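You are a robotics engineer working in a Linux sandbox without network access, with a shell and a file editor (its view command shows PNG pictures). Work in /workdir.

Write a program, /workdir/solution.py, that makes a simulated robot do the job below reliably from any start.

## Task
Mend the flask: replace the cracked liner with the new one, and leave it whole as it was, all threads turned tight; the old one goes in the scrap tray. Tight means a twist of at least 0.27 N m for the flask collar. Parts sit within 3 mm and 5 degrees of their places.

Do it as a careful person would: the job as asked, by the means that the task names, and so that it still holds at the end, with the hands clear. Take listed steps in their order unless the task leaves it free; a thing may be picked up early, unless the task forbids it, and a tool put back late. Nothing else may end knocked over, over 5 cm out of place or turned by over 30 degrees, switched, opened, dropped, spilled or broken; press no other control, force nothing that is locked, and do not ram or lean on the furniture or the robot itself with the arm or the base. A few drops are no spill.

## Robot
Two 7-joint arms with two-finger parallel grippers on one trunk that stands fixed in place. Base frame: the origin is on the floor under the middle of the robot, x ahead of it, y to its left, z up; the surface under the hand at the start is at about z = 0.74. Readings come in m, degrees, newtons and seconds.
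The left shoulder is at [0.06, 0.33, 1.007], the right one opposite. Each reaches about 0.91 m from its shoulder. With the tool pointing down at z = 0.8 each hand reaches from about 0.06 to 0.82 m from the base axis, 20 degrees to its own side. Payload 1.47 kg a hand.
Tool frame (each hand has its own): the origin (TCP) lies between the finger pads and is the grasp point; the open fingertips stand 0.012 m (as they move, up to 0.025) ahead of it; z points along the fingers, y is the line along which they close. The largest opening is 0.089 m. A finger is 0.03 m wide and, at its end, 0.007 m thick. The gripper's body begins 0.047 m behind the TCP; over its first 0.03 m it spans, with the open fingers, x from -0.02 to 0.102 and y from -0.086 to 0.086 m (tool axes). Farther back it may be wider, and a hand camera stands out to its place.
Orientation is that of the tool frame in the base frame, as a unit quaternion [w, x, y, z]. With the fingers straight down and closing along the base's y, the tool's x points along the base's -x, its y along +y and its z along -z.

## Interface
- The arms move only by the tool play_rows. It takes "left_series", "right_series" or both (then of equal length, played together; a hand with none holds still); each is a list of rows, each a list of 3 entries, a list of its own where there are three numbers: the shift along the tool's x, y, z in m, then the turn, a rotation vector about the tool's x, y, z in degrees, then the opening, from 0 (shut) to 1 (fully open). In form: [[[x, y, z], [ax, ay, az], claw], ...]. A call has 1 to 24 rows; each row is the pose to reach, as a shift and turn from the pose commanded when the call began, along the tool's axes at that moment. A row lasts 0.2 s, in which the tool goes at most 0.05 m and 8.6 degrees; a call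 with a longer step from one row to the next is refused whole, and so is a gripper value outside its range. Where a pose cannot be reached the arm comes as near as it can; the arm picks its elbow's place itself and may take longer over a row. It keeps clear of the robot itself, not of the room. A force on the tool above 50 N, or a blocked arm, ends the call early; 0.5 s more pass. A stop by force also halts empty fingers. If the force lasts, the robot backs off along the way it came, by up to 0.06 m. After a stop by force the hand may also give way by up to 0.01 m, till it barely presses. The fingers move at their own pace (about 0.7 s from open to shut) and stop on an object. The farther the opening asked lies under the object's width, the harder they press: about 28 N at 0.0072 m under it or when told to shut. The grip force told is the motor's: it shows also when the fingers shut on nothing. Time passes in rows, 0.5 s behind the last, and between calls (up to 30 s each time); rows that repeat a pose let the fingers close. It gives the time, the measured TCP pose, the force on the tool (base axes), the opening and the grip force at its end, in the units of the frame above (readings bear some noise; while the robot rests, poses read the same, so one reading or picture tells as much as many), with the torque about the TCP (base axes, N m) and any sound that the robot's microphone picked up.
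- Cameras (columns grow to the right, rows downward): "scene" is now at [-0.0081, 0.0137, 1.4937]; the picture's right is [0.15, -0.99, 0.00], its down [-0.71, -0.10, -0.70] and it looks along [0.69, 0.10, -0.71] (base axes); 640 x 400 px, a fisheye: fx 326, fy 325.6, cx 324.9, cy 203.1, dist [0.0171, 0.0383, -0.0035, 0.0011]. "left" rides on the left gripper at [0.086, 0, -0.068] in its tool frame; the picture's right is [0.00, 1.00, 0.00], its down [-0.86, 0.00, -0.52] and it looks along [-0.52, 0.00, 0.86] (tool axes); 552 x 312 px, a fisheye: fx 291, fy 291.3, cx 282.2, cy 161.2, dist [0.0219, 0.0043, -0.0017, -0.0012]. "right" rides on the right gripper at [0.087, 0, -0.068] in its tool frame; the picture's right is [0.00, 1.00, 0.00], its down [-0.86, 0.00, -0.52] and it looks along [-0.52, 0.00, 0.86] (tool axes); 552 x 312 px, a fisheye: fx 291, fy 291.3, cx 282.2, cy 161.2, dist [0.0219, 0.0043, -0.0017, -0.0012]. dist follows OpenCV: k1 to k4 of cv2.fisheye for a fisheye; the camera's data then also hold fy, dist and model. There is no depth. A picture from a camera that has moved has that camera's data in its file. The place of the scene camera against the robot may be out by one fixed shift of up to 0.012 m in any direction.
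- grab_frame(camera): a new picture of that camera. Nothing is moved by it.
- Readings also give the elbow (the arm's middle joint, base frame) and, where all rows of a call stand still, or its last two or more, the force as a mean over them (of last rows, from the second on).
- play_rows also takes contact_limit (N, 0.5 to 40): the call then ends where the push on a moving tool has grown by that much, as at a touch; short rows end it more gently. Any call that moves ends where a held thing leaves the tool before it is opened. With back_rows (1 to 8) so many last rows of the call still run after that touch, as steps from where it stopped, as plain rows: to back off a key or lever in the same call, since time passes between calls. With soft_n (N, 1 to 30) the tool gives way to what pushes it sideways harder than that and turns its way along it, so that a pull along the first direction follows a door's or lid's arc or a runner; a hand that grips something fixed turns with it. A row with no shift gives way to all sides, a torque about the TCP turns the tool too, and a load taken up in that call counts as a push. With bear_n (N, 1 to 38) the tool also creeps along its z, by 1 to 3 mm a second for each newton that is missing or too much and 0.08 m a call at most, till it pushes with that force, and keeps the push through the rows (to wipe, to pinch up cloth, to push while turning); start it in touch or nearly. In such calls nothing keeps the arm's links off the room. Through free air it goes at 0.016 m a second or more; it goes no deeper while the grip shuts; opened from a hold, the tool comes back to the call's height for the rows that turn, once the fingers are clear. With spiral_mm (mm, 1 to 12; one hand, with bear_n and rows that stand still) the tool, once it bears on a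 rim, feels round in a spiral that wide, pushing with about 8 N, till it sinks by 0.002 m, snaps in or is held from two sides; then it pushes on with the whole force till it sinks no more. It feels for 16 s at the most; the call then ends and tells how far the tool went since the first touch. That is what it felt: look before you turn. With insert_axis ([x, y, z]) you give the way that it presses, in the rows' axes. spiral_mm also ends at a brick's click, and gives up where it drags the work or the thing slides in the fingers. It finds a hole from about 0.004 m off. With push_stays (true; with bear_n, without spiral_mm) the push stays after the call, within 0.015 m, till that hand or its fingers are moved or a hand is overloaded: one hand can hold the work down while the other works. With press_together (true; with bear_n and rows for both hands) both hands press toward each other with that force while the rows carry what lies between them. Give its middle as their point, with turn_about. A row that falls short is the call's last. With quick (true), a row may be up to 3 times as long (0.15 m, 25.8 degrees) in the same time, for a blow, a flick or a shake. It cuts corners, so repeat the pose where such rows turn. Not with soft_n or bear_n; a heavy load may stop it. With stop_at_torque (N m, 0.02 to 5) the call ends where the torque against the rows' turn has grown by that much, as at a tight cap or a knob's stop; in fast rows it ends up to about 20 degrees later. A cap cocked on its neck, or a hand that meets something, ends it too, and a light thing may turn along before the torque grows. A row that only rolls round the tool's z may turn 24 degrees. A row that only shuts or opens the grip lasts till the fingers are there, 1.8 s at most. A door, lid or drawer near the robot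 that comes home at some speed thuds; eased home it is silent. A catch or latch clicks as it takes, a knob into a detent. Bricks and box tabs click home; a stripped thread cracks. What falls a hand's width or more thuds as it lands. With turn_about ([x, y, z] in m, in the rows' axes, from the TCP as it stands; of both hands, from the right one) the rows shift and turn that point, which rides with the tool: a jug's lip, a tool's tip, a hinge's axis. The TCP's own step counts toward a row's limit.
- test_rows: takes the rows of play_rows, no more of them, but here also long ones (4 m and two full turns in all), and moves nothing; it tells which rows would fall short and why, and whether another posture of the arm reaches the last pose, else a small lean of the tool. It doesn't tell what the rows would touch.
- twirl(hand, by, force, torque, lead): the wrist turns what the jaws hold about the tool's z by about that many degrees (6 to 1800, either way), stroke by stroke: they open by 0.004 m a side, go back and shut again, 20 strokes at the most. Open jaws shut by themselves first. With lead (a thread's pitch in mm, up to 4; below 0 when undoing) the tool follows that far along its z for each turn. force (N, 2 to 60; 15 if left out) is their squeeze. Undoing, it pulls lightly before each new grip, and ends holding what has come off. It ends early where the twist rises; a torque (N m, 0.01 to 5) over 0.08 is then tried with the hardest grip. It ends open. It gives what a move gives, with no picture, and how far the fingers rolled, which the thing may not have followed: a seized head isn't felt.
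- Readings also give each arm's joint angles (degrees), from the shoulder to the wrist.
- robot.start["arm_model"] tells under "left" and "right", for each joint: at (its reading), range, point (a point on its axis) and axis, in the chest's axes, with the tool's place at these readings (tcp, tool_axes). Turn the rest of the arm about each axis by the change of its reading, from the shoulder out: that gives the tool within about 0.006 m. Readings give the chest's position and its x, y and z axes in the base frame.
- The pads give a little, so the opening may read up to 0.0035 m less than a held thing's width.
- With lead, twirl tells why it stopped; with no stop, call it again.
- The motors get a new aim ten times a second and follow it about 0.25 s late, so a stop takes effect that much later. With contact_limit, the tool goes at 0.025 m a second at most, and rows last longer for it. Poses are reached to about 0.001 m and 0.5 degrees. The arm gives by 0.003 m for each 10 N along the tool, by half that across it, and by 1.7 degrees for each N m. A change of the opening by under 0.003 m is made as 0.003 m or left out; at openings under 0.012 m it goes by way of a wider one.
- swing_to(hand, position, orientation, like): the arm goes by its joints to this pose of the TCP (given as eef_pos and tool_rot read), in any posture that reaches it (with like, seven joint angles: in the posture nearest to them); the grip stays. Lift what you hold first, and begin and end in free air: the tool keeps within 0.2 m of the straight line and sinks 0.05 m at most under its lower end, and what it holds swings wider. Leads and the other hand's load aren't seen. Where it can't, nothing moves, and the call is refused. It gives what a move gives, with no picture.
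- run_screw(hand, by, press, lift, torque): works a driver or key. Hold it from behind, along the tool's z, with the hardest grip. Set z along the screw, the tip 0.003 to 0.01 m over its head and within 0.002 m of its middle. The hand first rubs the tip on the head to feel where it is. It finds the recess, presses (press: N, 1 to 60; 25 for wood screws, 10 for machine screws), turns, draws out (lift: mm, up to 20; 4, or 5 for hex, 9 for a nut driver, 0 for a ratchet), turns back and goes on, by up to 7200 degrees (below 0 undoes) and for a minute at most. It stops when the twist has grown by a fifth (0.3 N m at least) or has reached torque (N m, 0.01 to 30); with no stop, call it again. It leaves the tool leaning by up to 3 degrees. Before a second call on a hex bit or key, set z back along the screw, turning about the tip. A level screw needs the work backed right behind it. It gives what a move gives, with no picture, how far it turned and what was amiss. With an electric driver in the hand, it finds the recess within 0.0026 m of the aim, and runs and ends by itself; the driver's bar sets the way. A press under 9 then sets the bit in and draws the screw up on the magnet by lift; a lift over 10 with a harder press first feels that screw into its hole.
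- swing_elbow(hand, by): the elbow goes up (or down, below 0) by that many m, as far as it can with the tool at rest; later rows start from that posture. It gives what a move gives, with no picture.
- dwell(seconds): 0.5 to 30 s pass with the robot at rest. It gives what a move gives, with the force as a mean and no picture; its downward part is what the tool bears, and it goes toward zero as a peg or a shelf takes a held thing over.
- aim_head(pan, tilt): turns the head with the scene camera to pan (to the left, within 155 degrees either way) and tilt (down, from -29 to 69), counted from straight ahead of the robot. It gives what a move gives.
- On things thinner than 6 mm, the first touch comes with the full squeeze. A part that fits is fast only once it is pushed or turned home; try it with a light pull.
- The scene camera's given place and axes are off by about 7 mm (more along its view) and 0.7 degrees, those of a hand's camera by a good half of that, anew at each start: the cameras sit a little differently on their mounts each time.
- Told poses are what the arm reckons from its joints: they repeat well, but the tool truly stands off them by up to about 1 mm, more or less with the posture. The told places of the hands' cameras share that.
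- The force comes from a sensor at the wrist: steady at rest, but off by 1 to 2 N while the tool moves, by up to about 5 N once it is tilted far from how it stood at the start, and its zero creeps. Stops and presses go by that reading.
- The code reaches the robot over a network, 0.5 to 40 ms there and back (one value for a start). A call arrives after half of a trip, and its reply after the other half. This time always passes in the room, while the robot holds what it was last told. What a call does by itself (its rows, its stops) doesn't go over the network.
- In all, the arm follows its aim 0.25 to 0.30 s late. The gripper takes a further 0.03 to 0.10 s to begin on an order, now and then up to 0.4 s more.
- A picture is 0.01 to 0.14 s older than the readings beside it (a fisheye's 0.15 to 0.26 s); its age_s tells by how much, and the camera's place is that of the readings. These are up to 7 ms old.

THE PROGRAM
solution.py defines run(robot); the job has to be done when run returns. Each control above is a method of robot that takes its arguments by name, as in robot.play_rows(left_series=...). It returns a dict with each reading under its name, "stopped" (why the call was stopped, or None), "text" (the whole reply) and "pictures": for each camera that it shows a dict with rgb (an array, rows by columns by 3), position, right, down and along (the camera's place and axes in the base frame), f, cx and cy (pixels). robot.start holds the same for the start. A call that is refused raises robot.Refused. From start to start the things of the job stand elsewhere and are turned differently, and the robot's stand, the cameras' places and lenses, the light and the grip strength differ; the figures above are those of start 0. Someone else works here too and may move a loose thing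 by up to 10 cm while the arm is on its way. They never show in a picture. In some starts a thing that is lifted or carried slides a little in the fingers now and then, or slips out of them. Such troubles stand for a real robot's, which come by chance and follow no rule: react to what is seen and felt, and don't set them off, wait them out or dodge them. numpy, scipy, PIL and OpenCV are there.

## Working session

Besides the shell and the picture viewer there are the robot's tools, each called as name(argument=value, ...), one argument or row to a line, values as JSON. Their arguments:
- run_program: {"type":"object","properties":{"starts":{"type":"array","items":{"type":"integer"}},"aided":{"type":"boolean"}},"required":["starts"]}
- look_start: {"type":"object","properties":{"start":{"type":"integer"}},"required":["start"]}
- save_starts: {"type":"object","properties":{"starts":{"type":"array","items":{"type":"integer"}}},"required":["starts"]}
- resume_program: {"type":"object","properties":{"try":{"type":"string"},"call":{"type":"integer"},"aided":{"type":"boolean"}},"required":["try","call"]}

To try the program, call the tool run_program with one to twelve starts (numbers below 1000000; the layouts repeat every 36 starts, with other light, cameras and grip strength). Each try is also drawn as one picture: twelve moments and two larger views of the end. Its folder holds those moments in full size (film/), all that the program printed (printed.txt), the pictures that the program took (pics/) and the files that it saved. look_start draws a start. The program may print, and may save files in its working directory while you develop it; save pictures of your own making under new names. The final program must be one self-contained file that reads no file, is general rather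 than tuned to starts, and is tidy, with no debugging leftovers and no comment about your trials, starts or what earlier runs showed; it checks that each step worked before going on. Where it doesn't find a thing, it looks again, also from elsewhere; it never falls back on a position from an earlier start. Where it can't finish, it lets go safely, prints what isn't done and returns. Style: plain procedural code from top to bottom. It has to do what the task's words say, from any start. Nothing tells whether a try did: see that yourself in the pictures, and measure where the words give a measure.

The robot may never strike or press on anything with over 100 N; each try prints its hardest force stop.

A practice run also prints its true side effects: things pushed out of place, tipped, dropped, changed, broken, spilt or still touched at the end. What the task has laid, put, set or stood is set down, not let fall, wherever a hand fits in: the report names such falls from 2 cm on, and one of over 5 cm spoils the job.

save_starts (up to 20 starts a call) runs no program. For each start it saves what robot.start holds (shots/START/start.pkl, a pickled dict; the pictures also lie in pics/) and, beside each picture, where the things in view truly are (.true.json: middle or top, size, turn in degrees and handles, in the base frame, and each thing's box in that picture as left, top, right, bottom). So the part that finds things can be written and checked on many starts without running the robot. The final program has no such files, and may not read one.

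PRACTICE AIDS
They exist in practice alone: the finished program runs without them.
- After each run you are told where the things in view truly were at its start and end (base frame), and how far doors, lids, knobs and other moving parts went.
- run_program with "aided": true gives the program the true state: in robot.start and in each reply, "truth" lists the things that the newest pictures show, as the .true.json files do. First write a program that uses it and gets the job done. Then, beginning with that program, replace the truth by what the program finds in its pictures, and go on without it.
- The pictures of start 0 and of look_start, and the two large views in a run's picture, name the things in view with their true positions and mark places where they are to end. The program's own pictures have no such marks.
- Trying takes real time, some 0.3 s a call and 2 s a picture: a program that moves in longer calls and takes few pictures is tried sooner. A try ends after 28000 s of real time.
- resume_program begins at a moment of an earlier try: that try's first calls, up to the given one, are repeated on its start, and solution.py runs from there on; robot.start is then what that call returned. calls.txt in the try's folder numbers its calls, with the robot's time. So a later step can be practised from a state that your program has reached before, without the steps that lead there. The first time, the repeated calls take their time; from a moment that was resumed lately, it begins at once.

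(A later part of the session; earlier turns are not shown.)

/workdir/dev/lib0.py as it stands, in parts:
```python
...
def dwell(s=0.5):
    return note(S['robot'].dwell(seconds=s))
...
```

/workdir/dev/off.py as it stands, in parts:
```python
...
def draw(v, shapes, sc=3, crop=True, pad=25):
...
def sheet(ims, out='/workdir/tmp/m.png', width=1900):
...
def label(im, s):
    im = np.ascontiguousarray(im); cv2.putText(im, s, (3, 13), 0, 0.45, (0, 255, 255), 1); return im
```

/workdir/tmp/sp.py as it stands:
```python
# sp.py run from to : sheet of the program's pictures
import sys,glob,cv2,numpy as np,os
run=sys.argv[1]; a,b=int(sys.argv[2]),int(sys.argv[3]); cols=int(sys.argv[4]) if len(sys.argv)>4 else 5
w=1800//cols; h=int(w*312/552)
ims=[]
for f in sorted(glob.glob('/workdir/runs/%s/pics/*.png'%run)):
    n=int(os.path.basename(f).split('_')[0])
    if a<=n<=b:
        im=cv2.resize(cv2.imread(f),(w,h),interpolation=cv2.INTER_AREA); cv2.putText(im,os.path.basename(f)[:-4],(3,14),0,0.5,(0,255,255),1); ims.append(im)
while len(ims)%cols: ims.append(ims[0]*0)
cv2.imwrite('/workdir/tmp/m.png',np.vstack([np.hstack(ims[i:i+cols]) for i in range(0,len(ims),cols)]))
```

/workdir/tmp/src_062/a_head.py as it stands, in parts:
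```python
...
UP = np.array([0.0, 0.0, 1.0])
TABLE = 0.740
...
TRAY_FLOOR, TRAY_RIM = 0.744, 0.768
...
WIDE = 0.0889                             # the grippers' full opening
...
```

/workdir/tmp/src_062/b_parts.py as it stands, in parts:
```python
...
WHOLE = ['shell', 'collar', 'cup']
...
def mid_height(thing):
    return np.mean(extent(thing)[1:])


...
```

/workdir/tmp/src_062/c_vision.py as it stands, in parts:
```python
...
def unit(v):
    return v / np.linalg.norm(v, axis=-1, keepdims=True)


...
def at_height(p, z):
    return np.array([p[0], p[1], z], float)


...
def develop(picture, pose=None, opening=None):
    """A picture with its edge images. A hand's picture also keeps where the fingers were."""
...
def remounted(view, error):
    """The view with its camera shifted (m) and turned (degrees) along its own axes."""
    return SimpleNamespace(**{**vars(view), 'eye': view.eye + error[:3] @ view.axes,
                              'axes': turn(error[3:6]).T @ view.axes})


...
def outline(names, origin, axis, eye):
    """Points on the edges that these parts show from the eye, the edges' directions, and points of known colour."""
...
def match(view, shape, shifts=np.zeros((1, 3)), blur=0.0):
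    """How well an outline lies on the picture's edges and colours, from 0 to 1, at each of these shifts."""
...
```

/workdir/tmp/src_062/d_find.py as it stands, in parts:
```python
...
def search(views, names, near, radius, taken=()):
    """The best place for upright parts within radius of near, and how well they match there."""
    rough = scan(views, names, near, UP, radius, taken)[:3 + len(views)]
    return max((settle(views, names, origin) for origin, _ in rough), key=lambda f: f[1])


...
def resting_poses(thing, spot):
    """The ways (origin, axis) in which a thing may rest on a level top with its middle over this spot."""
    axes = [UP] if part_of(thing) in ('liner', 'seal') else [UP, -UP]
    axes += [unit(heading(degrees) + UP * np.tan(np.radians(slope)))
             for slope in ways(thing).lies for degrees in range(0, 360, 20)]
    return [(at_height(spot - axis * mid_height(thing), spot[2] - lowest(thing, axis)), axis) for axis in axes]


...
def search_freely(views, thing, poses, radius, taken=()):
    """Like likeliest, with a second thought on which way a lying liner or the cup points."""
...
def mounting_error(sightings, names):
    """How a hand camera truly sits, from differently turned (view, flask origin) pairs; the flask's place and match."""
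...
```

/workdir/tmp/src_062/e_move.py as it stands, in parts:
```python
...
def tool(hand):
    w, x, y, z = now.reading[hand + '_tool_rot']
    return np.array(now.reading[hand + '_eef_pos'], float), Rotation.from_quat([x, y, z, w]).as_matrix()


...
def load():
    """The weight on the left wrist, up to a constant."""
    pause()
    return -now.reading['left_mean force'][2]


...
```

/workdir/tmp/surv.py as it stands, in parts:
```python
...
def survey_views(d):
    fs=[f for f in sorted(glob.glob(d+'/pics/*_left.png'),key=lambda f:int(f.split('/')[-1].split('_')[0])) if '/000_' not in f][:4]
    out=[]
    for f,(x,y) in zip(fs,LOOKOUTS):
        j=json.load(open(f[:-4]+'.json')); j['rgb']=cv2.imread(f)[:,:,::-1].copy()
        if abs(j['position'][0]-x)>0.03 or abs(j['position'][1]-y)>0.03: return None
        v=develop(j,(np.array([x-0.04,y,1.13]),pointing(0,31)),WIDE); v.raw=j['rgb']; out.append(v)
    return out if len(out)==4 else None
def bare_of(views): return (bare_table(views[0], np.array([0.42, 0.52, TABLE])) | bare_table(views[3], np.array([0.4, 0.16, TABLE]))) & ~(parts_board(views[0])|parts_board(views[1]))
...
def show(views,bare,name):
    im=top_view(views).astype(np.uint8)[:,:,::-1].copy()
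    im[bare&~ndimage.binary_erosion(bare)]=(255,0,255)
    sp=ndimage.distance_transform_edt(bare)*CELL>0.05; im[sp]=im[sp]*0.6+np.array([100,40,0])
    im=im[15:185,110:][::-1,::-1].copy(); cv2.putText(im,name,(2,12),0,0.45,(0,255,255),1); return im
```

```bash
cd /workdir; cat dev/off.py; python3 tmp/sp.py 062_start206 484 665 6; ls runs/062_start206/pics | tr '\n' ' '; cat runs/062_start206/pics/624_left.json
```

```text
# offline harness
import pickle, glob, sys
for f in ('a_head', 'b_parts', 'c_vision', 'd_find'): exec(open('/workdir/src/%s.py' % f).read())
np.set_printoptions(precision=4, suppress=True, linewidth=200)
TN = {'shell': 'flask shell', 'collar': 'flask collar', 'cup': 'flask cup', 'stopper': 'stopper', 'seal': 'neck seal', 'old': 'cracked liner', 'new': 'new liner'}
def toolpose(r, h):
    w, x, y, z = r[h + '_tool_rot']
    return np.array(r[h + '_eef_pos'], float), Rotation.from_quat([x, y, z, w]).as_matrix()
def loadv(f, cam=None):
    d = pickle.load(open(f, 'rb')); pic = d['pic']; r = d['r']
    if cam is None:
        cam = d.get('cam') or ('scene' if pic['rgb'].shape[0] == 400 else min(('left', 'right'), key=lambda h: np.linalg.norm(np.array(r[h + '_eef_pos']) - pic['position'] + toolpose(r, h)[1] @ [0.086, 0, -0.068])))
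    v = develop(pic) if cam == 'scene' else develop(pic, toolpose(r, cam), r[cam + '_gripper_width'])
    v.cam = cam; v.raw = pic['rgb']; v.truth = {}; v.file = f; v.r = r; v.extra = d
    for t in d.get('truth') or []: v.truth.setdefault(t['name'], {}).update(t)
    return v
def true_origin(v, key):
    t = v.truth.get(TN[key])
    if t is None or 'centre' not in t: return None
    name = 'liner' if key in ('old', 'new') else key
    pr = np.array(PARTS[name]['profile'])
    c = np.array(t['centre'], float)
    if key == 'shell': c = c + 0.022 * heading(t['yaw'])
    zc = (t['centre'][2] + t['foot_top_z'][0] + t['foot_top_z'][1]) / 3
    return at_height(c, zc - (pr[0, 1] + pr[-1, 1]) / 2000)
def draw(v, shapes, sc=3, crop=True, pad=25):
    im = cv2.resize(v.raw[:, :, ::-1], None, fx=sc, fy=sc, interpolation=cv2.INTER_CUBIC)
    al = []
    for s in shapes:
        uv = pixels(v, s[0]); ok = in_sight(v, s[0]); al.append(uv[ok])
        for (a, b), o in zip(uv, ok):
            cv2.circle(im, (int((a + 0.5) * sc), int((b + 0.5) * sc)), 1, (0, 255, 0) if o else (255, 0, 255), -1)
    if crop and len(np.concatenate(al)):
        al = np.concatenate(al); lo = np.maximum(al.min(0) - pad, 0) * sc; hi = (al.max(0) + pad) * sc
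        im = im[int(lo[1]):int(hi[1]), int(lo[0]):int(hi[0])]
    return im
def sheet(ims, out='/workdir/tmp/m.png', width=1900):
    rows, row, w = [], [], 0
    for i in ims:
        if w + i.shape[1] > width and row: rows.append(row); row, w = [], 0
        row.append(i); w += i.shape[1]
    rows.append(row)
    H = sum(max(i.shape[0] for i in r) for r in rows); W = np.zeros((H, max(sum(i.shape[1] for i in r) for r in rows), 3), np.uint8); y = 0
    for r in rows:
        x = 0
        for i in r: W[y:y + i.shape[0], x:x + i.shape[1]] = i; x += i.shape[1]
        y += max(i.shape[0] for i in r)
    cv2.imwrite(out, W)
def label(im, s):
    im = np.ascontiguousarray(im); cv2.putText(im, s, (3, 13), 0, 0.45, (0, 255, 255), 1); return im
000_left.json 000_left.png 000_right.json 000_right.png 000_scene.json 000_scene.png 008_scene.json 008_scene.png 011_left.json 011_left.png 015_left.json 015_left.png 018_left.json 018_left.png 022_left.json 022_left.png 030_right.json 030_right.png 034_right.json 034_right.png 038_right.json 038_right.png 043_right.json 043_right.png 068_left.json 068_left.png 073_left.json 073_left.png 077_left.json 077_left.png 082_left.json 082_left.png 085_left.json 085_left.png 091_left.json 091_left.png 097_left.json 097_left.png 102_left.json 102_left.png 109_left.json 109_left.png 128_left.json 128_left.png 135_left.json 135_left.png 155_left.json 155_left.png 162_left.json 162_left.png 184_left.json 184_left.png 199_left.json 199_left.png 230_left.json 230_left.png 236_left.json 236_left.png 261_left.json 261_left.png 267_left.json 267_left.png 273_left.json 273_left.png 277_left.json 277_left.png 292_left.json 292_left.png 307_left.json 307_left.png 313_left.json 313_left.png 317_left.json 317_left.png 334_left.json 334_left.png 348_left.json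 348_left.png 354_left.json 354_left.png 357_left.json 357_left.png 373_left.json 373_left.png 378_left.json 378_left.png 403_left.json 403_left.png 409_left.json 409_left.png 412_left.json 412_left.png 428_left.json 428_left.png 433_left.json 433_left.png 438_left.json 438_left.png 443_left.json 443_left.png 450_left.json 450_left.png 456_left.json 456_left.png 459_left.json 459_left.png 473_left.json 473_left.png 487_left.json 487_left.png 493_left.json 493_left.png 496_left.json 496_left.png 510_left.json 510_left.png 515_left.json 515_left.png 520_left.json 520_left.png 525_left.json 525_left.png 553_left.json 553_left.png 558_left.json 558_left.png 563_left.json 563_left.png 568_left.json 568_left.png 593_left.json 593_left.png 598_left.json 598_left.png 603_left.json 603_left.png 609_left.json 609_left.png 615_left.json 615_left.png 621_left.json 621_left.png 624_left.json 624_left.png 627_left.json 627_left.png 630_left.json 630_left.png 633_left.json 633_left.png 636_left.json 636_left.png 643_left.json 643_left.png 649_left.json 649_left.png 654_left.json 654_left.png 659_left.json 659_left.png 665_left.json 665_left.png 671_left.json 671_left.png 674_left.json 674_left.png 677_left.json 677_left.png 680_left.json 680_left.png 683_left.json 683_left.png 686_left.json 686_left.png 694_left.json 694_left.png 699_left.json 699_left.png 704_left.json 704_left.png 709_left.json 709_left.png 715_left.json 715_left.png 721_left.json 721_left.png 724_left.json 724_left.png 727_left.json 727_left.png 730_left.json 730_left.png 734_left.json 734_left.png 737_left.json 737_left.png 744_left.json 744_left.png 749_left.json 749_left.png 754_left.json 754_left.png 759_left.json 759_left.png 765_left.json 765_left.png 771_left.json 771_left.png 774_left.json 774_left.png 778_left.json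 778_left.png 781_left.json 781_left.png 784_left.json 784_left.png 787_left.json 787_left.png 794_left.json 794_left.png 799_left.json 799_left.png 804_left.json 804_left.png 809_left.json 809_left.png 815_left.json 815_left.png 822_left.json 822_left.png 825_left.json 825_left.png 828_left.json 828_left.png 831_left.json 831_left.png 834_left.json 834_left.png 837_left.json 837_left.png 844_left.json 844_left.png 849_left.json 849_left.png 854_left.json 854_left.png 859_left.json 859_left.png 865_left.json 865_left.png 872_left.json 872_left.png 875_left.json 875_left.png 890_left.json 890_left.png 921_scene.json 921_scene.png 924_left.json 924_left.png 927_left.json 927_left.png 930_left.json 930_left.png 935_left.json 935_left.png 939_left.json 939_left.png 965_left.json 965_left.png 969_left.json 969_left.png {"position": [0.5501, 0.3764, 0.9108], "right": [-0.9631, -0.2691, 0.0034], "down": [-0.2289, 0.8257, 0.5155], "along": [-0.1416, 0.4958, -0.8568], "f": 291.0, "cx": 282.2, "cy": 161.2, "fy": 291.3, "dist": [0.0219, 0.0043, -0.0017, -0.0012], "model": "fisheye", "age_s": 0.207}
```

View /workdir/tmp/m.png

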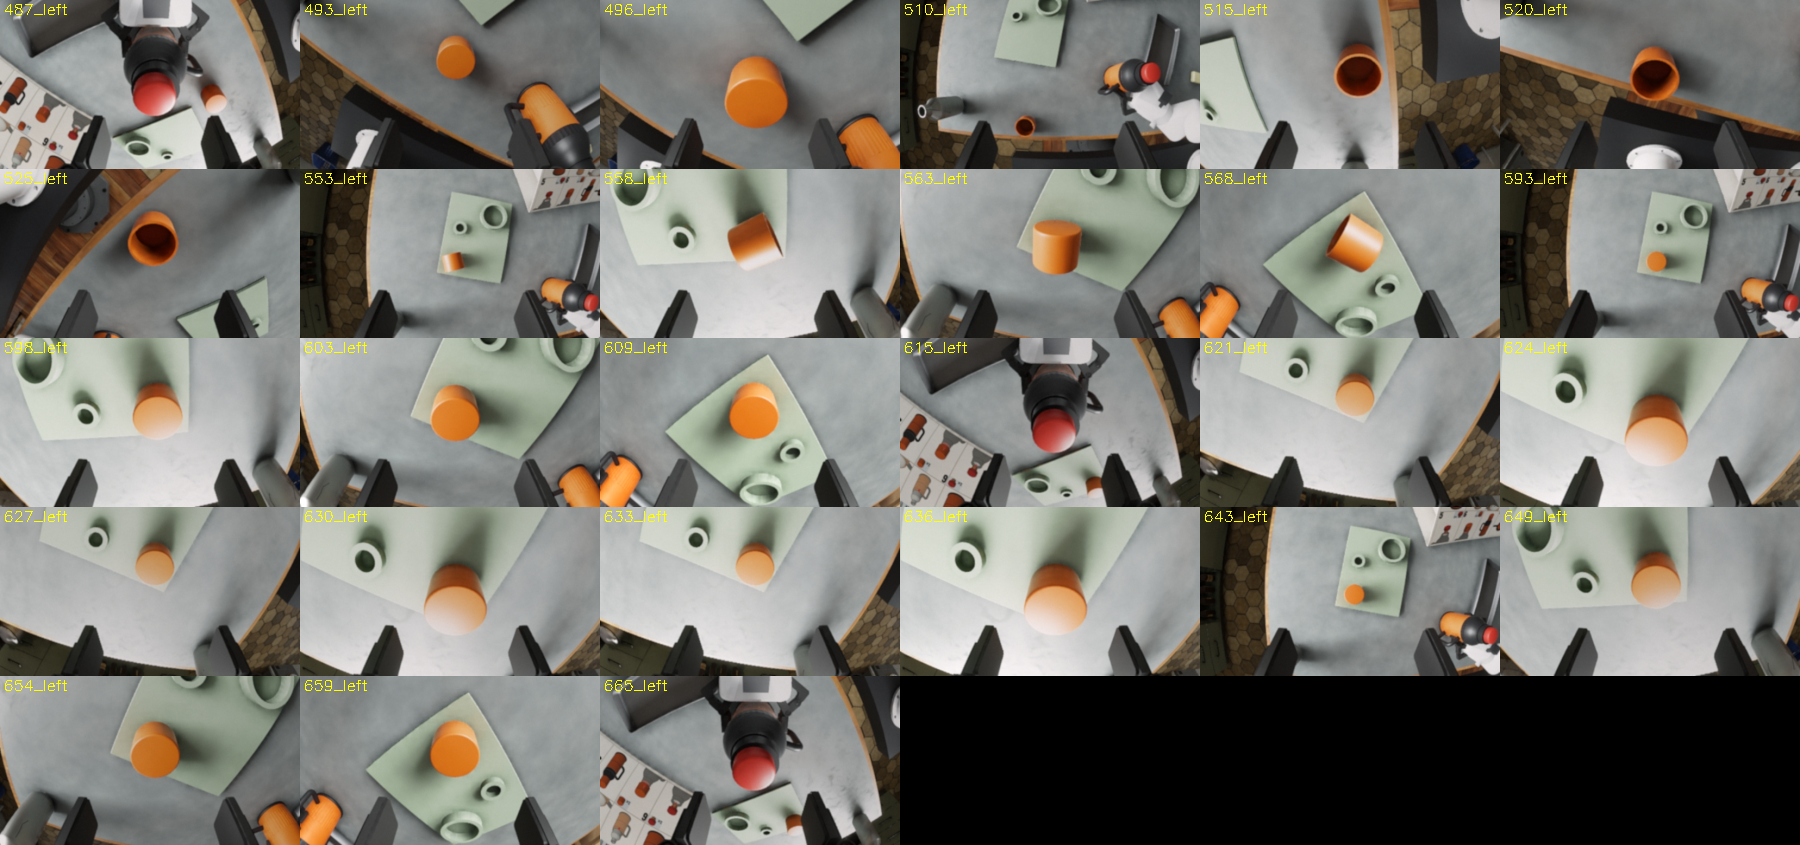

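```bash
cd /workdir; cat > tmp/t13.py <<'EOF'
exec(open('/workdir/tmp/surv.py').read())
ims=[]
for d in sorted(glob.glob('/workdir/runs/%s_start*'%sys.argv[1])):
    v=survey_views(d)
    if v: ims.append(cv2.resize(show(v,bare_of(v),d.split('start')[1]),None,fx=1.7,fy=1.7))
while len(ims)%4: ims.append(ims[0]*0)
cv2.imwrite('/workdir/tmp/m.png',np.vstack([np.hstack(ims[i:i+4]) for i in range(0,len(ims),4)]))
EOF
python3 tmp/t13.py 062
cat > tmp/rep.py <<'EOF'
exec(open('/workdir/tmp/surv.py').read())
CAM=np.array([0.086,0,-0.068]); AX=unit(np.array([[0,1,0],[-0.857,0,-0.515],[-0.515,0,0.857]]))
def pic(run,n,w=0.081,mount=np.zeros(6)):
    f='/workdir/runs/%s/pics/%03d_left.png'%(run,n); j=json.load(open(f[:-4]+'.json')); j['rgb']=cv2.imread(f)[:,:,::-1].copy()
    A=unit(np.array([j['right'],j['down'],j['along']])); R=A.T@AX; p=np.array(j['position'])-R@CAM
    v=remounted(develop(j,(p,R),w),mount); v.raw=j['rgb']; return v
def calib(run,ns):
    V=[pic(run,n,WIDE) for n in ns]; fl=at_height(V[0].tool[0],TABLE)
    return mounting_error([(v,search([v],WHOLE,fl,0.02)[0]) for v in V],WHOLE)
EOF
cat > tmp/t14.py <<'EOF'
exec(open('/workdir/tmp/rep.py').read())
run='062_start206'
m,fl,sc=calib(run,(68,73,77,82,85,91)); print(m,fl,sc)
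V=[pic(run,n,WIDE,m) for n in (598,603,609)]
spot=at_height(V[0].tool[0],TRAY_FLOOR)
f=search_freely(V,'cup',resting_poses('cup',spot),0.02); print(f.middle,f.axis,f.score)
o=f.middle-UP*mid_height('cup'); ims=[]
for n in (621,624,627,630,633,636,872,875):
    v=pic(run,n,0.081,m); o2,s=search([v],['cup'],o,0.01); sh=outline(['cup'],o2,UP,v.eye)
    print(n,o2-o,round(s,3),'edges only',match(v,(sh[0],sh[1],[])).round(3)); ims.append(label(draw(v,[sh]),str(n)))
sheet(ims,'/workdir/tmp/m2.png')
EOF
python3 tmp/t14.py
```

```text
[-0.0016 -0.0012  0.0105  0.4219 -0.19    0.0277] [0.4277 0.1284 0.74  ] 0.6719951063983429
[0.5265 0.4595 0.772 ] [-0.0036  0.0113  0.9999] 0.9462329054360868
621 [ 0.0002 -0.0003  0.    ] 0.883 edges only [0.883]
624 [-0.0001 -0.0001  0.    ] 0.654 edges only [0.872]
627 [ 0.0004 -0.0008  0.    ] 0.878 edges only [0.878]
630 [-0.      0.0001  0.    ] 0.64 edges only [0.853]
633 [ 0.0002 -0.0007  0.    ] 0.879 edges only [0.879]
636 [-0.0001 -0.0002  0.    ] 0.647 edges only [0.862]
872 [ 0.0003 -0.0007  0.    ] 0.885 edges only [0.885]
875 [0.0001 0.0002 0.    ] 0.775 edges only [0.875]
```

View /workdir/tmp/m.png

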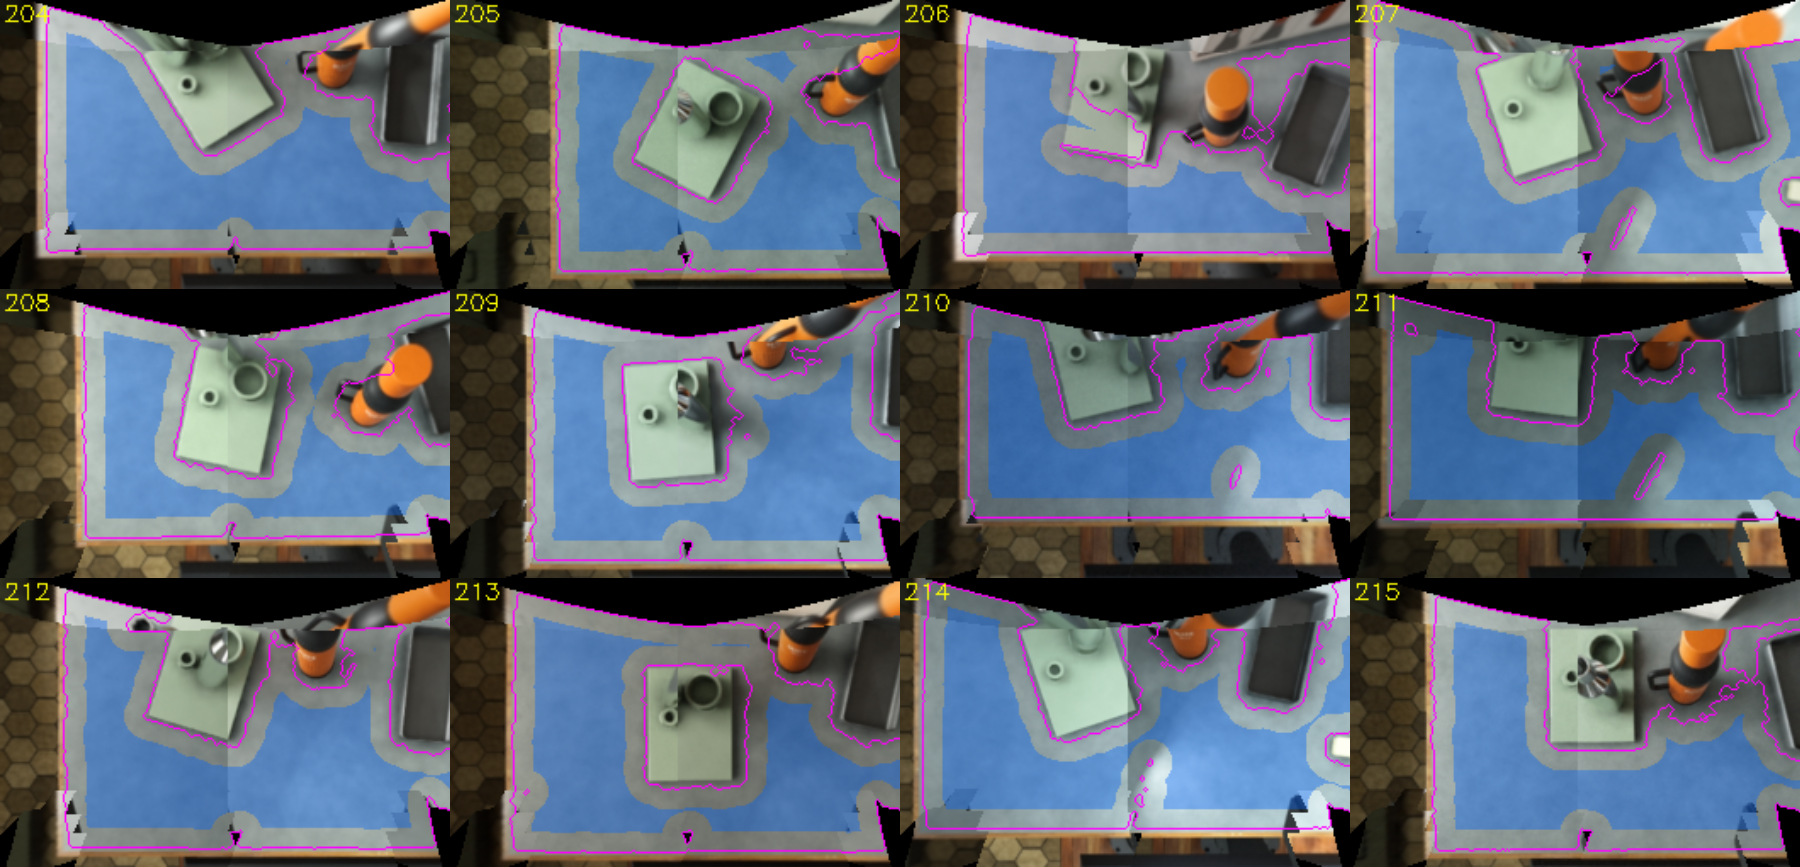

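View /workdir/tmp/m2.png

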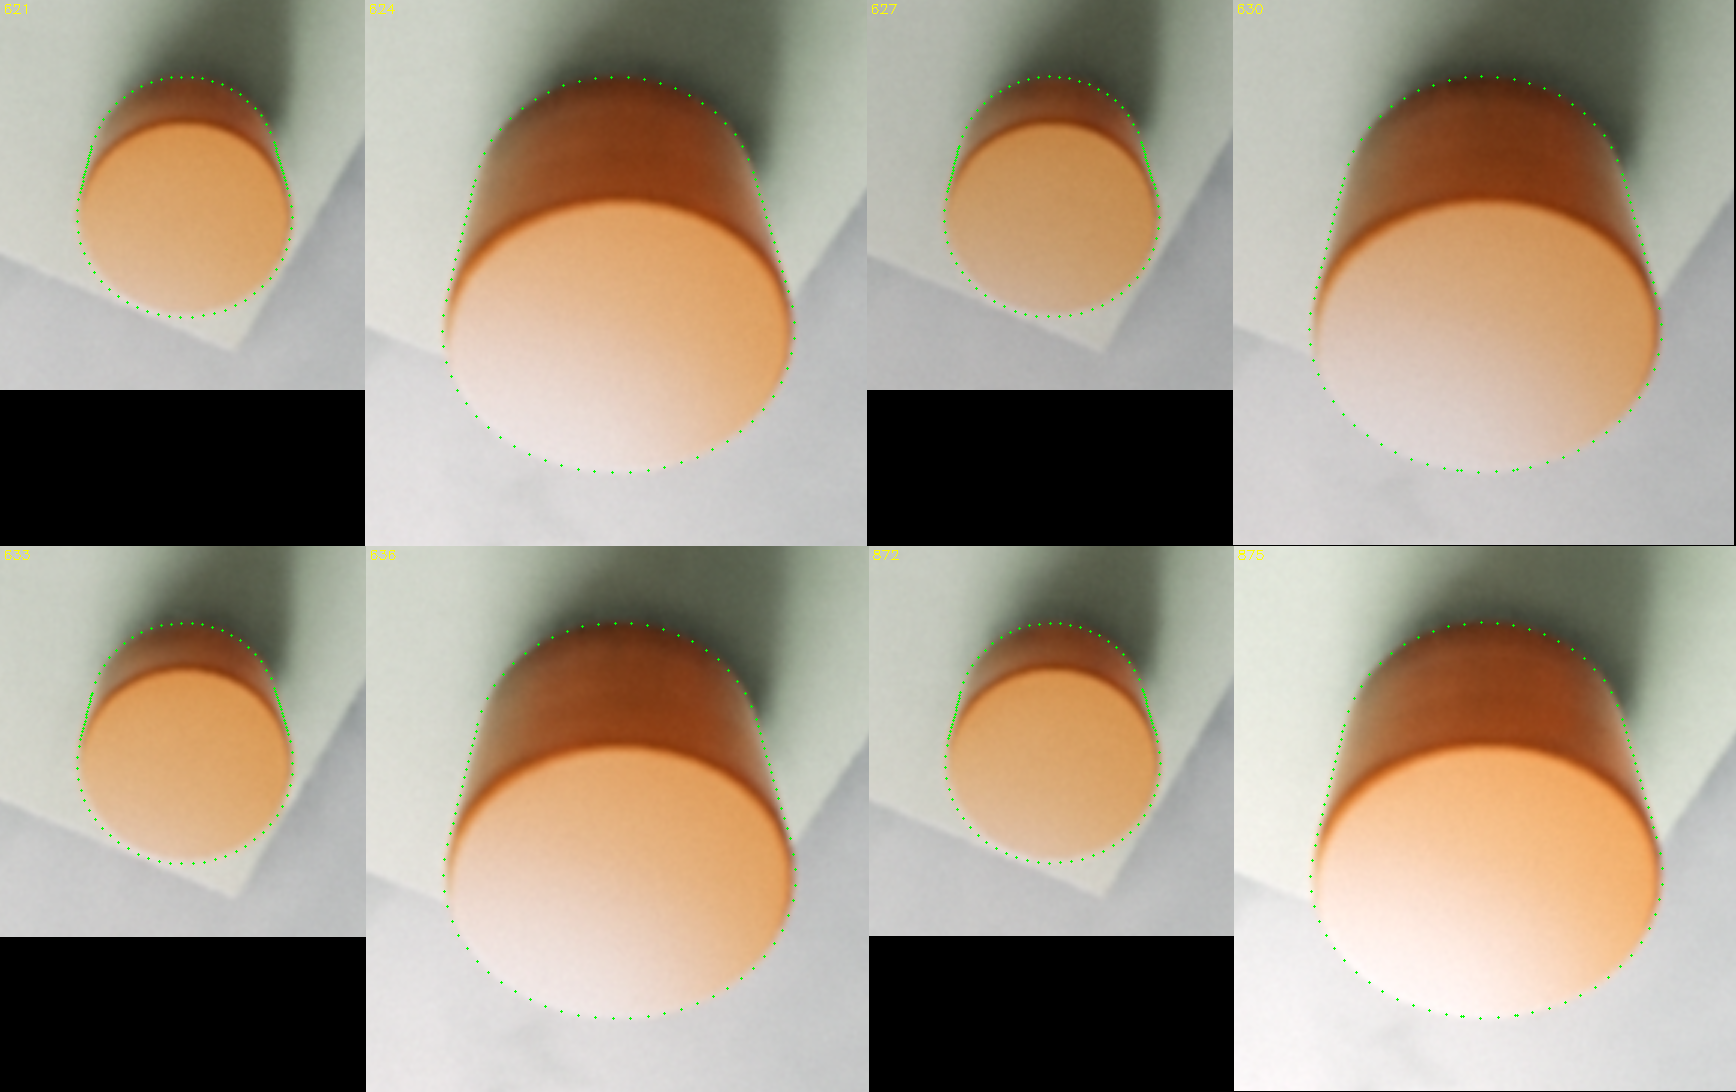

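```bash
cd /workdir; python3 tmp/sp.py 062_start214 150 300 6; cp tmp/m.png tmp/m2.png; awk '$1>=150 && $1<=275' runs/062_start214/calls.txt | awk '{printf "%s:%s:%s ", $1,$2,substr($4,1,5)}'; python3 tmp/sp.py 062_start210 290 480 7
```

```text
150:327.2:grab_ 151:329.4:play_ 152:331.5:play_ 153:332.3:play_ 154:333.3:dwell 155:333.3:grab_ 156:335.5:play_ 157:337.7:play_ 158:338.4:play_ 159:339.4:dwell 160:339.5:grab_ 161:370.2:play_ 162:375.3:swing 163:376.2:play_ 164:377.4:play_ 165:380.6:play_ 166:382.3:play_ 167:430.1:twirl 168:499.9:twirl 169:539.9:twirl 170:541.6:play_ 171:544.0:play_ 172:545.2:play_ 173:546.5:play_ 174:547.9:play_ 175:549.4:play_ 176:552.4:play_ 177:553.4:play_ 178:554.6:play_ 179:556.1:play_ 180:557.2:dwell 181:557.2:grab_ 182:558.3:play_ 183:559.7:play_ 184:563.3:swing 185:564.0:play_ 186:565.0:dwell 187:566.0:play_ 188:567.1:play_ 189:568.1:play_ 190:569.0:play_ 191:572.8:play_ 192:574.5:play_ 193:575.3:play_ 194:576.3:dwell 195:576.3:grab_ 196:577.5:play_ 197:578.7:play_ 198:581.5:play_ 199:583.0:play_ 200:585.2:play_ 201:586.1:play_ 202:587.1:play_ 203:588.1:play_ 204:589.0:play_ 205:590.2:play_ 206:591.0:play_ 207:595.3:play_ 208:596.8:play_ 209:598.6:play_ 210:599.6:dwell 211:600.4:play_ 212:601.5:play_ 213:602.7:play_ 214:604.1:play_ 215:605.6:play_ 216:606.6:play_ 217:610.2:play_ 218:611.1:play_ 219:613.3:play_ 220:615.1:play_ 221:616.1:dwell 222:616.1:grab_ 223:617.4:play_ 224:619.9:play_ 225:622.7:swing 226:624.5:play_ 227:625.5:dwell 228:625.5:grab_ 229:626.5:play_ 230:628.5:play_ 231:630.5:play_ 232:631.2:play_ 233:634.4:play_ 234:635.5:play_ 235:637.3:play_ 236:641.3:play_ 237:642.6:play_ 238:643.8:play_ 239:645.2:play_ 240:646.3:play_ 241:647.7:play_ 242:649.1:play_ 243:650.3:play_ 244:651.5:play_ 245:652.2:play_ 246:656.3:play_ 247:657.5:play_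 248:659.0:play_ 249:660.0:dwell 250:660.1:grab_ 251:661.2:play_ 252:662.1:play_ 253:665.0:swing 254:666.3:play_ 255:667.3:dwell 256:667.4:grab_ 257:668.4:play_ 258:669.6:play_ 259:672.4:swing 260:673.2:play_ 261:674.2:dwell 262:674.2:grab_ 263:676.4:play_ 264:677.2:play_ 265:678.2:dwell 266:678.2:grab_ 267:679.7:play_ 268:680.5:play_ 269:683.6:play_ 270:684.8:play_ 271:686.6:play_ 272:687.5:play_ 273:688.3:play_ 274:689.5:play_ 275:690.6:play_ 
```

View /workdir/tmp/m2.png

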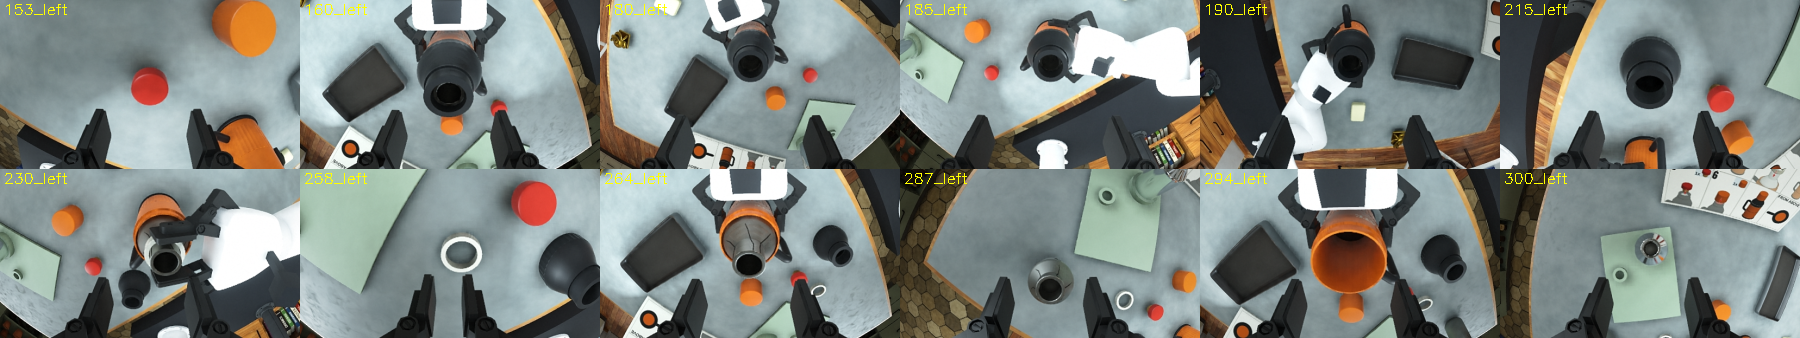

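View /workdir/tmp/m.png

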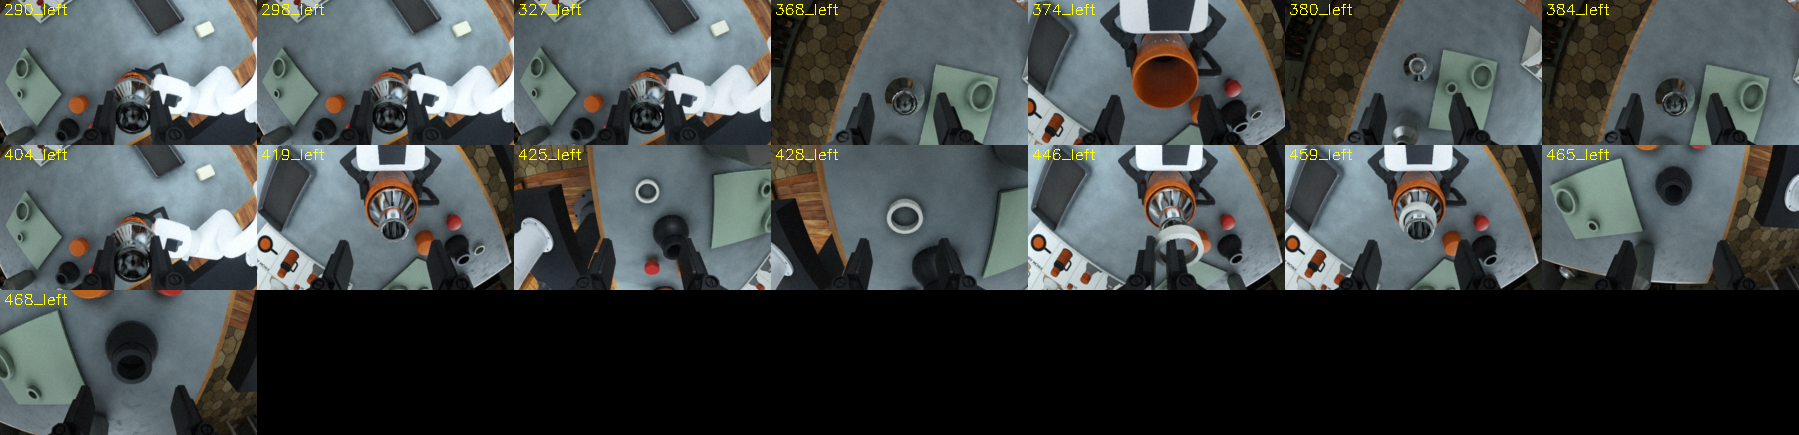

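```bash
cd /workdir; awk '$1>=128 && $1<=150' runs/062_start214/calls.txt | awk '{printf "%s:%s:%s ", $1,$2,substr($4,1,5)}'; cat > solution.py <<'EOF'
import numpy as np
def show(r):
    print({k: r[k] for k in r if k.startswith('left_') and 'joint' not in k and 'elbow' not in k}, r['stopped'])
    print('   ', [l for l in r['text'].split('\n') if not l.startswith(('left_', 'right_', 'chest', 'head'))])
def run(robot):
    show(robot.start)
    robot.grab_frame(camera='right'); robot.grab_frame(camera='left')
    for _ in range(3):
        r = robot.twirl(hand='left', by=-1500, force=25, lead=-3)
        show(r)
        robot.dwell(seconds=0.5)
        robot.grab_frame(camera='right'); robot.grab_frame(camera='left')
        if 'come off' in r['text']: break
EOF
```

```text
128:201.4:play_ 129:203.0:play_ 130:207.2:swing 131:208.2:play_ 132:209.2:dwell 133:209.2:grab_ 134:210.0:play_ 135:210.8:play_ 136:214.0:play_ 137:215.7:play_ 138:277.5:twirl 139:309.4:twirl 140:311.1:play_ 141:312.4:play_ 142:313.8:play_ 143:314.9:play_ 144:315.9:play_ 145:319.0:play_ 146:322.2:play_ 147:325.4:play_ 148:326.1:play_ 149:327.1:dwell 150:327.2:grab_ 
```

resume_program(
  try="062_start214",
  call=166,
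  aided=true,
)

```text
start 214: the program ran to its end; ended at 427 s after 6 calls; force stops 0; side effects: wj shell is still touched; wj collar is still touched; picture: runs/063_start214/film.png
truly, at the start (base frame, m): flask shell middle [0.692, 0.23, 0.808], turned -93.0 degrees; new liner middle [0.7, 0.453, 0.838], turned -72.0 degrees; flask cup middle [0.691, 0.208, 0.939], turned -93.0 degrees; flask collar middle [0.691, 0.208, 0.898], turned -93.0 degrees; scrap tray top [0.674, -0.005, 0.744], turned -102.0 degrees; soap bar middle [0.44, -0.16, 0.751], turned -97.0 degrees
truly, at the end (base frame, m): flask shell middle [0.433, 0.102, 0.808], turned -84.0 degrees; new liner middle [0.7, 0.453, 0.838], turned -72.0 degrees; stopper middle [0.452, 0.27, 0.759], turned 77.0 degrees; flask cup middle [0.564, 0.223, 0.763], turned -66.0 degrees; flask collar middle [0.436, 0.081, 0.914], turned -172.0 degrees; cracked liner middle [0.435, 0.081, 0.837], turned -84.0 degrees; scrap tray top [0.674, -0.005, 0.744], turned -102.0 degrees; soap bar middle [0.44, -0.16, 0.751], turned -97.0 degrees; scrap tray middle [0.674, -0.005, 0.755], turned -102.0 degrees; brass frog middle [0.58, -0.28, 0.776], turned -93.0 degrees; flask board middle [0.621, 0.469, 0.754], turned -72.0 degrees
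{'left_eef_pos': [0.4358, 0.0813, 0.9518], 'left_tool_rot': [0.003, -0.395, 0.918, 0.0], 'left_force': [0.9, -0.7, 0.1], 'left_mean force': [0.71, -0.54, 0.19], 'left_wrist_torque': [0.01, 0.05, 0.0], 'left_gripper_width': 0.0488, 'left_gripper_force': 27.8} None
    ['t: 382.3', "left joints allow a turn about the tool's z of: [70.0, -270.0]"]
{'left_eef_pos': [0.4364, 0.0813, 0.9613], 'left_tool_rot': [0.001, 0.531, 0.848, 0.003], 'left_force': [0.3, -0.1, -0.2], 'left_wrist_torque': [0.02, 0.04, -0.01], 'left_gripper_width': 0.0481, 'left_gripper_force': 28.0} it has come off its thread and is still held
    ['t: 425.6', 'fingers rolled: -491.0', 'strokes: 6', 'stopped: it has come off its thread and is still held']
```

```bash
cd /workdir; cat > solution.py <<'EOF'
import numpy as np
def show(r):
    print({k: r[k] for k in r if k.startswith('left_') and 'joint' not in k and 'elbow' not in k}, r['stopped'])
    print('   ', [l for l in r['text'].split('\n') if not l.startswith(('left_', 'right_', 'chest', 'head'))])
def run(robot):
    show(robot.start)
    for _ in range(2):
        r = robot.twirl(hand='left', by=-1500, force=25, lead=-3)
        show(r)
        if 'come off' in r['text']: break
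    robot.dwell(seconds=0.5)
    robot.grab_frame(camera='right'); robot.grab_frame(camera='left')
EOF
python3 - <<'EOF'
import cv2,numpy as np,glob
fs=sorted(glob.glob('/workdir/runs/063_start214/pics/*.png')); print(fs)
ims=[cv2.imread(f) for f in fs if 'scene' not in f][-4:]
cv2.imwrite('/workdir/tmp/m.png',np.vstack([np.hstack(ims[:2]),np.hstack(ims[2:])]))
EOF
```

```text
['/workdir/runs/063_start214/pics/199_right.png', '/workdir/runs/063_start214/pics/200_left.png', '/workdir/runs/063_start214/pics/204_right.png', '/workdir/runs/063_start214/pics/205_left.png']
```

resume_program(
  try="062_start214",
  call=167,
  aided=true,
)

```text
start 214: the program ran to its end; ended at 541 s after 5 calls; force stops 0; side effects: wj shell is still touched; wj collar is still touched; picture: runs/064_start214/film.png
truly, at the start (base frame, m): flask shell middle [0.692, 0.23, 0.808], turned -93.0 degrees; new liner middle [0.7, 0.453, 0.838], turned -72.0 degrees; flask cup middle [0.691, 0.208, 0.939], turned -93.0 degrees; flask collar middle [0.691, 0.208, 0.898], turned -93.0 degrees; scrap tray top [0.674, -0.005, 0.744], turned -102.0 degrees; soap bar middle [0.44, -0.16, 0.751], turned -97.0 degrees
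truly, at the end (base frame, m): flask shell middle [0.431, 0.101, 0.808], turned -79.0 degrees; new liner middle [0.7, 0.453, 0.838], turned -72.0 degrees; stopper middle [0.452, 0.27, 0.759], turned 77.0 degrees; flask cup middle [0.564, 0.223, 0.763], turned -66.0 degrees; flask collar middle [0.434, 0.08, 0.914], turned 134.0 degrees; cracked liner middle [0.434, 0.08, 0.837], turned -79.0 degrees; scrap tray top [0.674, -0.005, 0.744], turned -102.0 degrees; soap bar middle [0.44, -0.16, 0.751], turned -97.0 degrees; scrap tray middle [0.674, -0.005, 0.755], turned -102.0 degrees; brass frog middle [0.58, -0.28, 0.776], turned -93.0 degrees; flask board middle [0.621, 0.469, 0.754], turned -72.0 degrees
{'left_eef_pos': [0.4356, 0.0806, 0.9543], 'left_tool_rot': [-0.002, 0.996, -0.089, 0.002], 'left_force': [0.2, -0.1, 0.3], 'left_mean force': [0.18, -0.13, 0.26], 'left_wrist_torque': [0.01, 0.02, 0.0], 'left_gripper_width': 0.0729, 'left_gripper_force': 0.0} it turns too hard, or the strokes slip, at about 0.91 N m
    ['t: 430.1', 'fingers rolled: -291.0', 'strokes: 6', 'stopped: it turns too hard, or the strokes slip, at about 0.91 N m']
{'left_eef_pos': [0.4357, 0.0799, 0.9582], 'left_tool_rot': [-0.003, 0.998, -0.058, 0.004], 'left_force': [0.4, 0.1, 0.1], 'left_mean force': [0.34, -0.02, 0.1], 'left_wrist_torque': [-0.01, 0.05, 0.0], 'left_gripper_width': 0.0729, 'left_gripper_force': 0.1} it turns too hard, or the strokes slip, at about 0.93 N m
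    ['t: 499.9', 'fingers rolled: -337.0', 'strokes: 9', 'stopped: it turns too hard, or the strokes slip, at about 0.93 N m']
{'left_eef_pos': [0.4343, 0.0796, 0.9672], 'left_tool_rot': [0.0, 0.48, 0.878, 0.006], 'left_force': [0.4, 0.0, -0.4], 'left_wrist_torque': [0.0, 0.05, -0.01], 'left_gripper_width': 0.0481, 'left_gripper_force': 27.6} it has come off its thread and is still held
    ['t: 539.9', 'fingers rolled: -312.0', 'strokes: 6', 'stopped: it has come off its thread and is still held']
```

View /workdir/tmp/m.png

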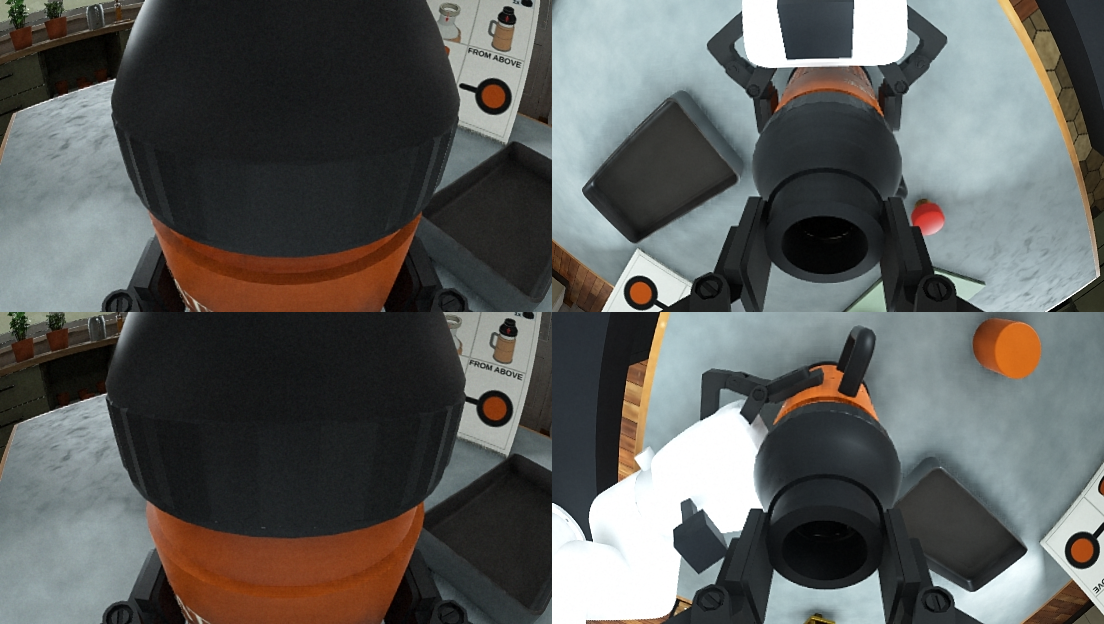

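```bash
cd /workdir; cat > solution.py <<'EOF'
import numpy as np
def show(r):
    print({k[5:]: r[k] for k in r if k in ('left_eef_pos', 'left_force', 'left_wrist_torque', 'left_gripper_width')}, r['stopped'])
def run(robot):
    show(robot.start)
    for _ in range(3):
        r = robot.play_rows(left_series=[[[0, 0, -0.002 * k], [0, 0, 0], 0] for k in range(1, 7)], contact_limit=5)
        show(r)
        show(robot.dwell(seconds=0.5))
        if r['stopped']: break
    robot.grab_frame(camera='right'); robot.grab_frame(camera='left')
EOF
```

```text
(no output)
```

resume_program(
  try="062_start214",
  call=166,
  aided=true,
)

```text
start 214: the program ran to its end; ended at 385 s after 4 calls; force stops 0; side effects: wj shell is still touched; wj collar is still touched; picture: runs/065_start214/film.png
truly, at the start (base frame, m): flask shell middle [0.692, 0.23, 0.808], turned -93.0 degrees; new liner middle [0.7, 0.453, 0.838], turned -72.0 degrees; flask cup middle [0.691, 0.208, 0.939], turned -93.0 degrees; flask collar middle [0.691, 0.208, 0.898], turned -93.0 degrees; scrap tray top [0.674, -0.005, 0.744], turned -102.0 degrees; soap bar middle [0.44, -0.16, 0.751], turned -97.0 degrees
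truly, at the end (base frame, m): flask shell middle [0.434, 0.103, 0.808], turned -86.0 degrees; new liner middle [0.7, 0.453, 0.838], turned -72.0 degrees; stopper middle [0.452, 0.27, 0.759], turned 77.0 degrees; flask cup middle [0.564, 0.223, 0.763], turned -66.0 degrees; flask collar middle [0.436, 0.081, 0.912], turned -15.0 degrees; cracked liner middle [0.435, 0.081, 0.837], turned -86.0 degrees; scrap tray top [0.674, -0.005, 0.744], turned -102.0 degrees; soap bar middle [0.44, -0.16, 0.751], turned -97.0 degrees; scrap tray middle [0.674, -0.005, 0.755], turned -102.0 degrees; brass frog middle [0.58, -0.28, 0.776], turned -93.0 degrees; flask board middle [0.621, 0.469, 0.754], turned -72.0 degrees
{'eef_pos': [0.4358, 0.0813, 0.9518], 'force': [0.9, -0.7, 0.1], 'wrist_torque': [0.01, 0.05, 0.0], 'gripper_width': 0.0488} None
{'eef_pos': [0.4364, 0.0811, 0.9558], 'force': [0.7, -0.8, 4.5], 'wrist_torque': [0.08, 0.08, 0.0], 'gripper_width': 0.0488} stopped in row 4 (left hand): the force on the tool changed by as much as was asked; the commanded pose now lies on the row's line, as far along as the tool got
{'eef_pos': [0.4364, 0.0812, 0.9558], 'force': [0.7, -0.4, 4.7], 'wrist_torque': [0.06, 0.14, 0.01], 'gripper_width': 0.0488} None
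```

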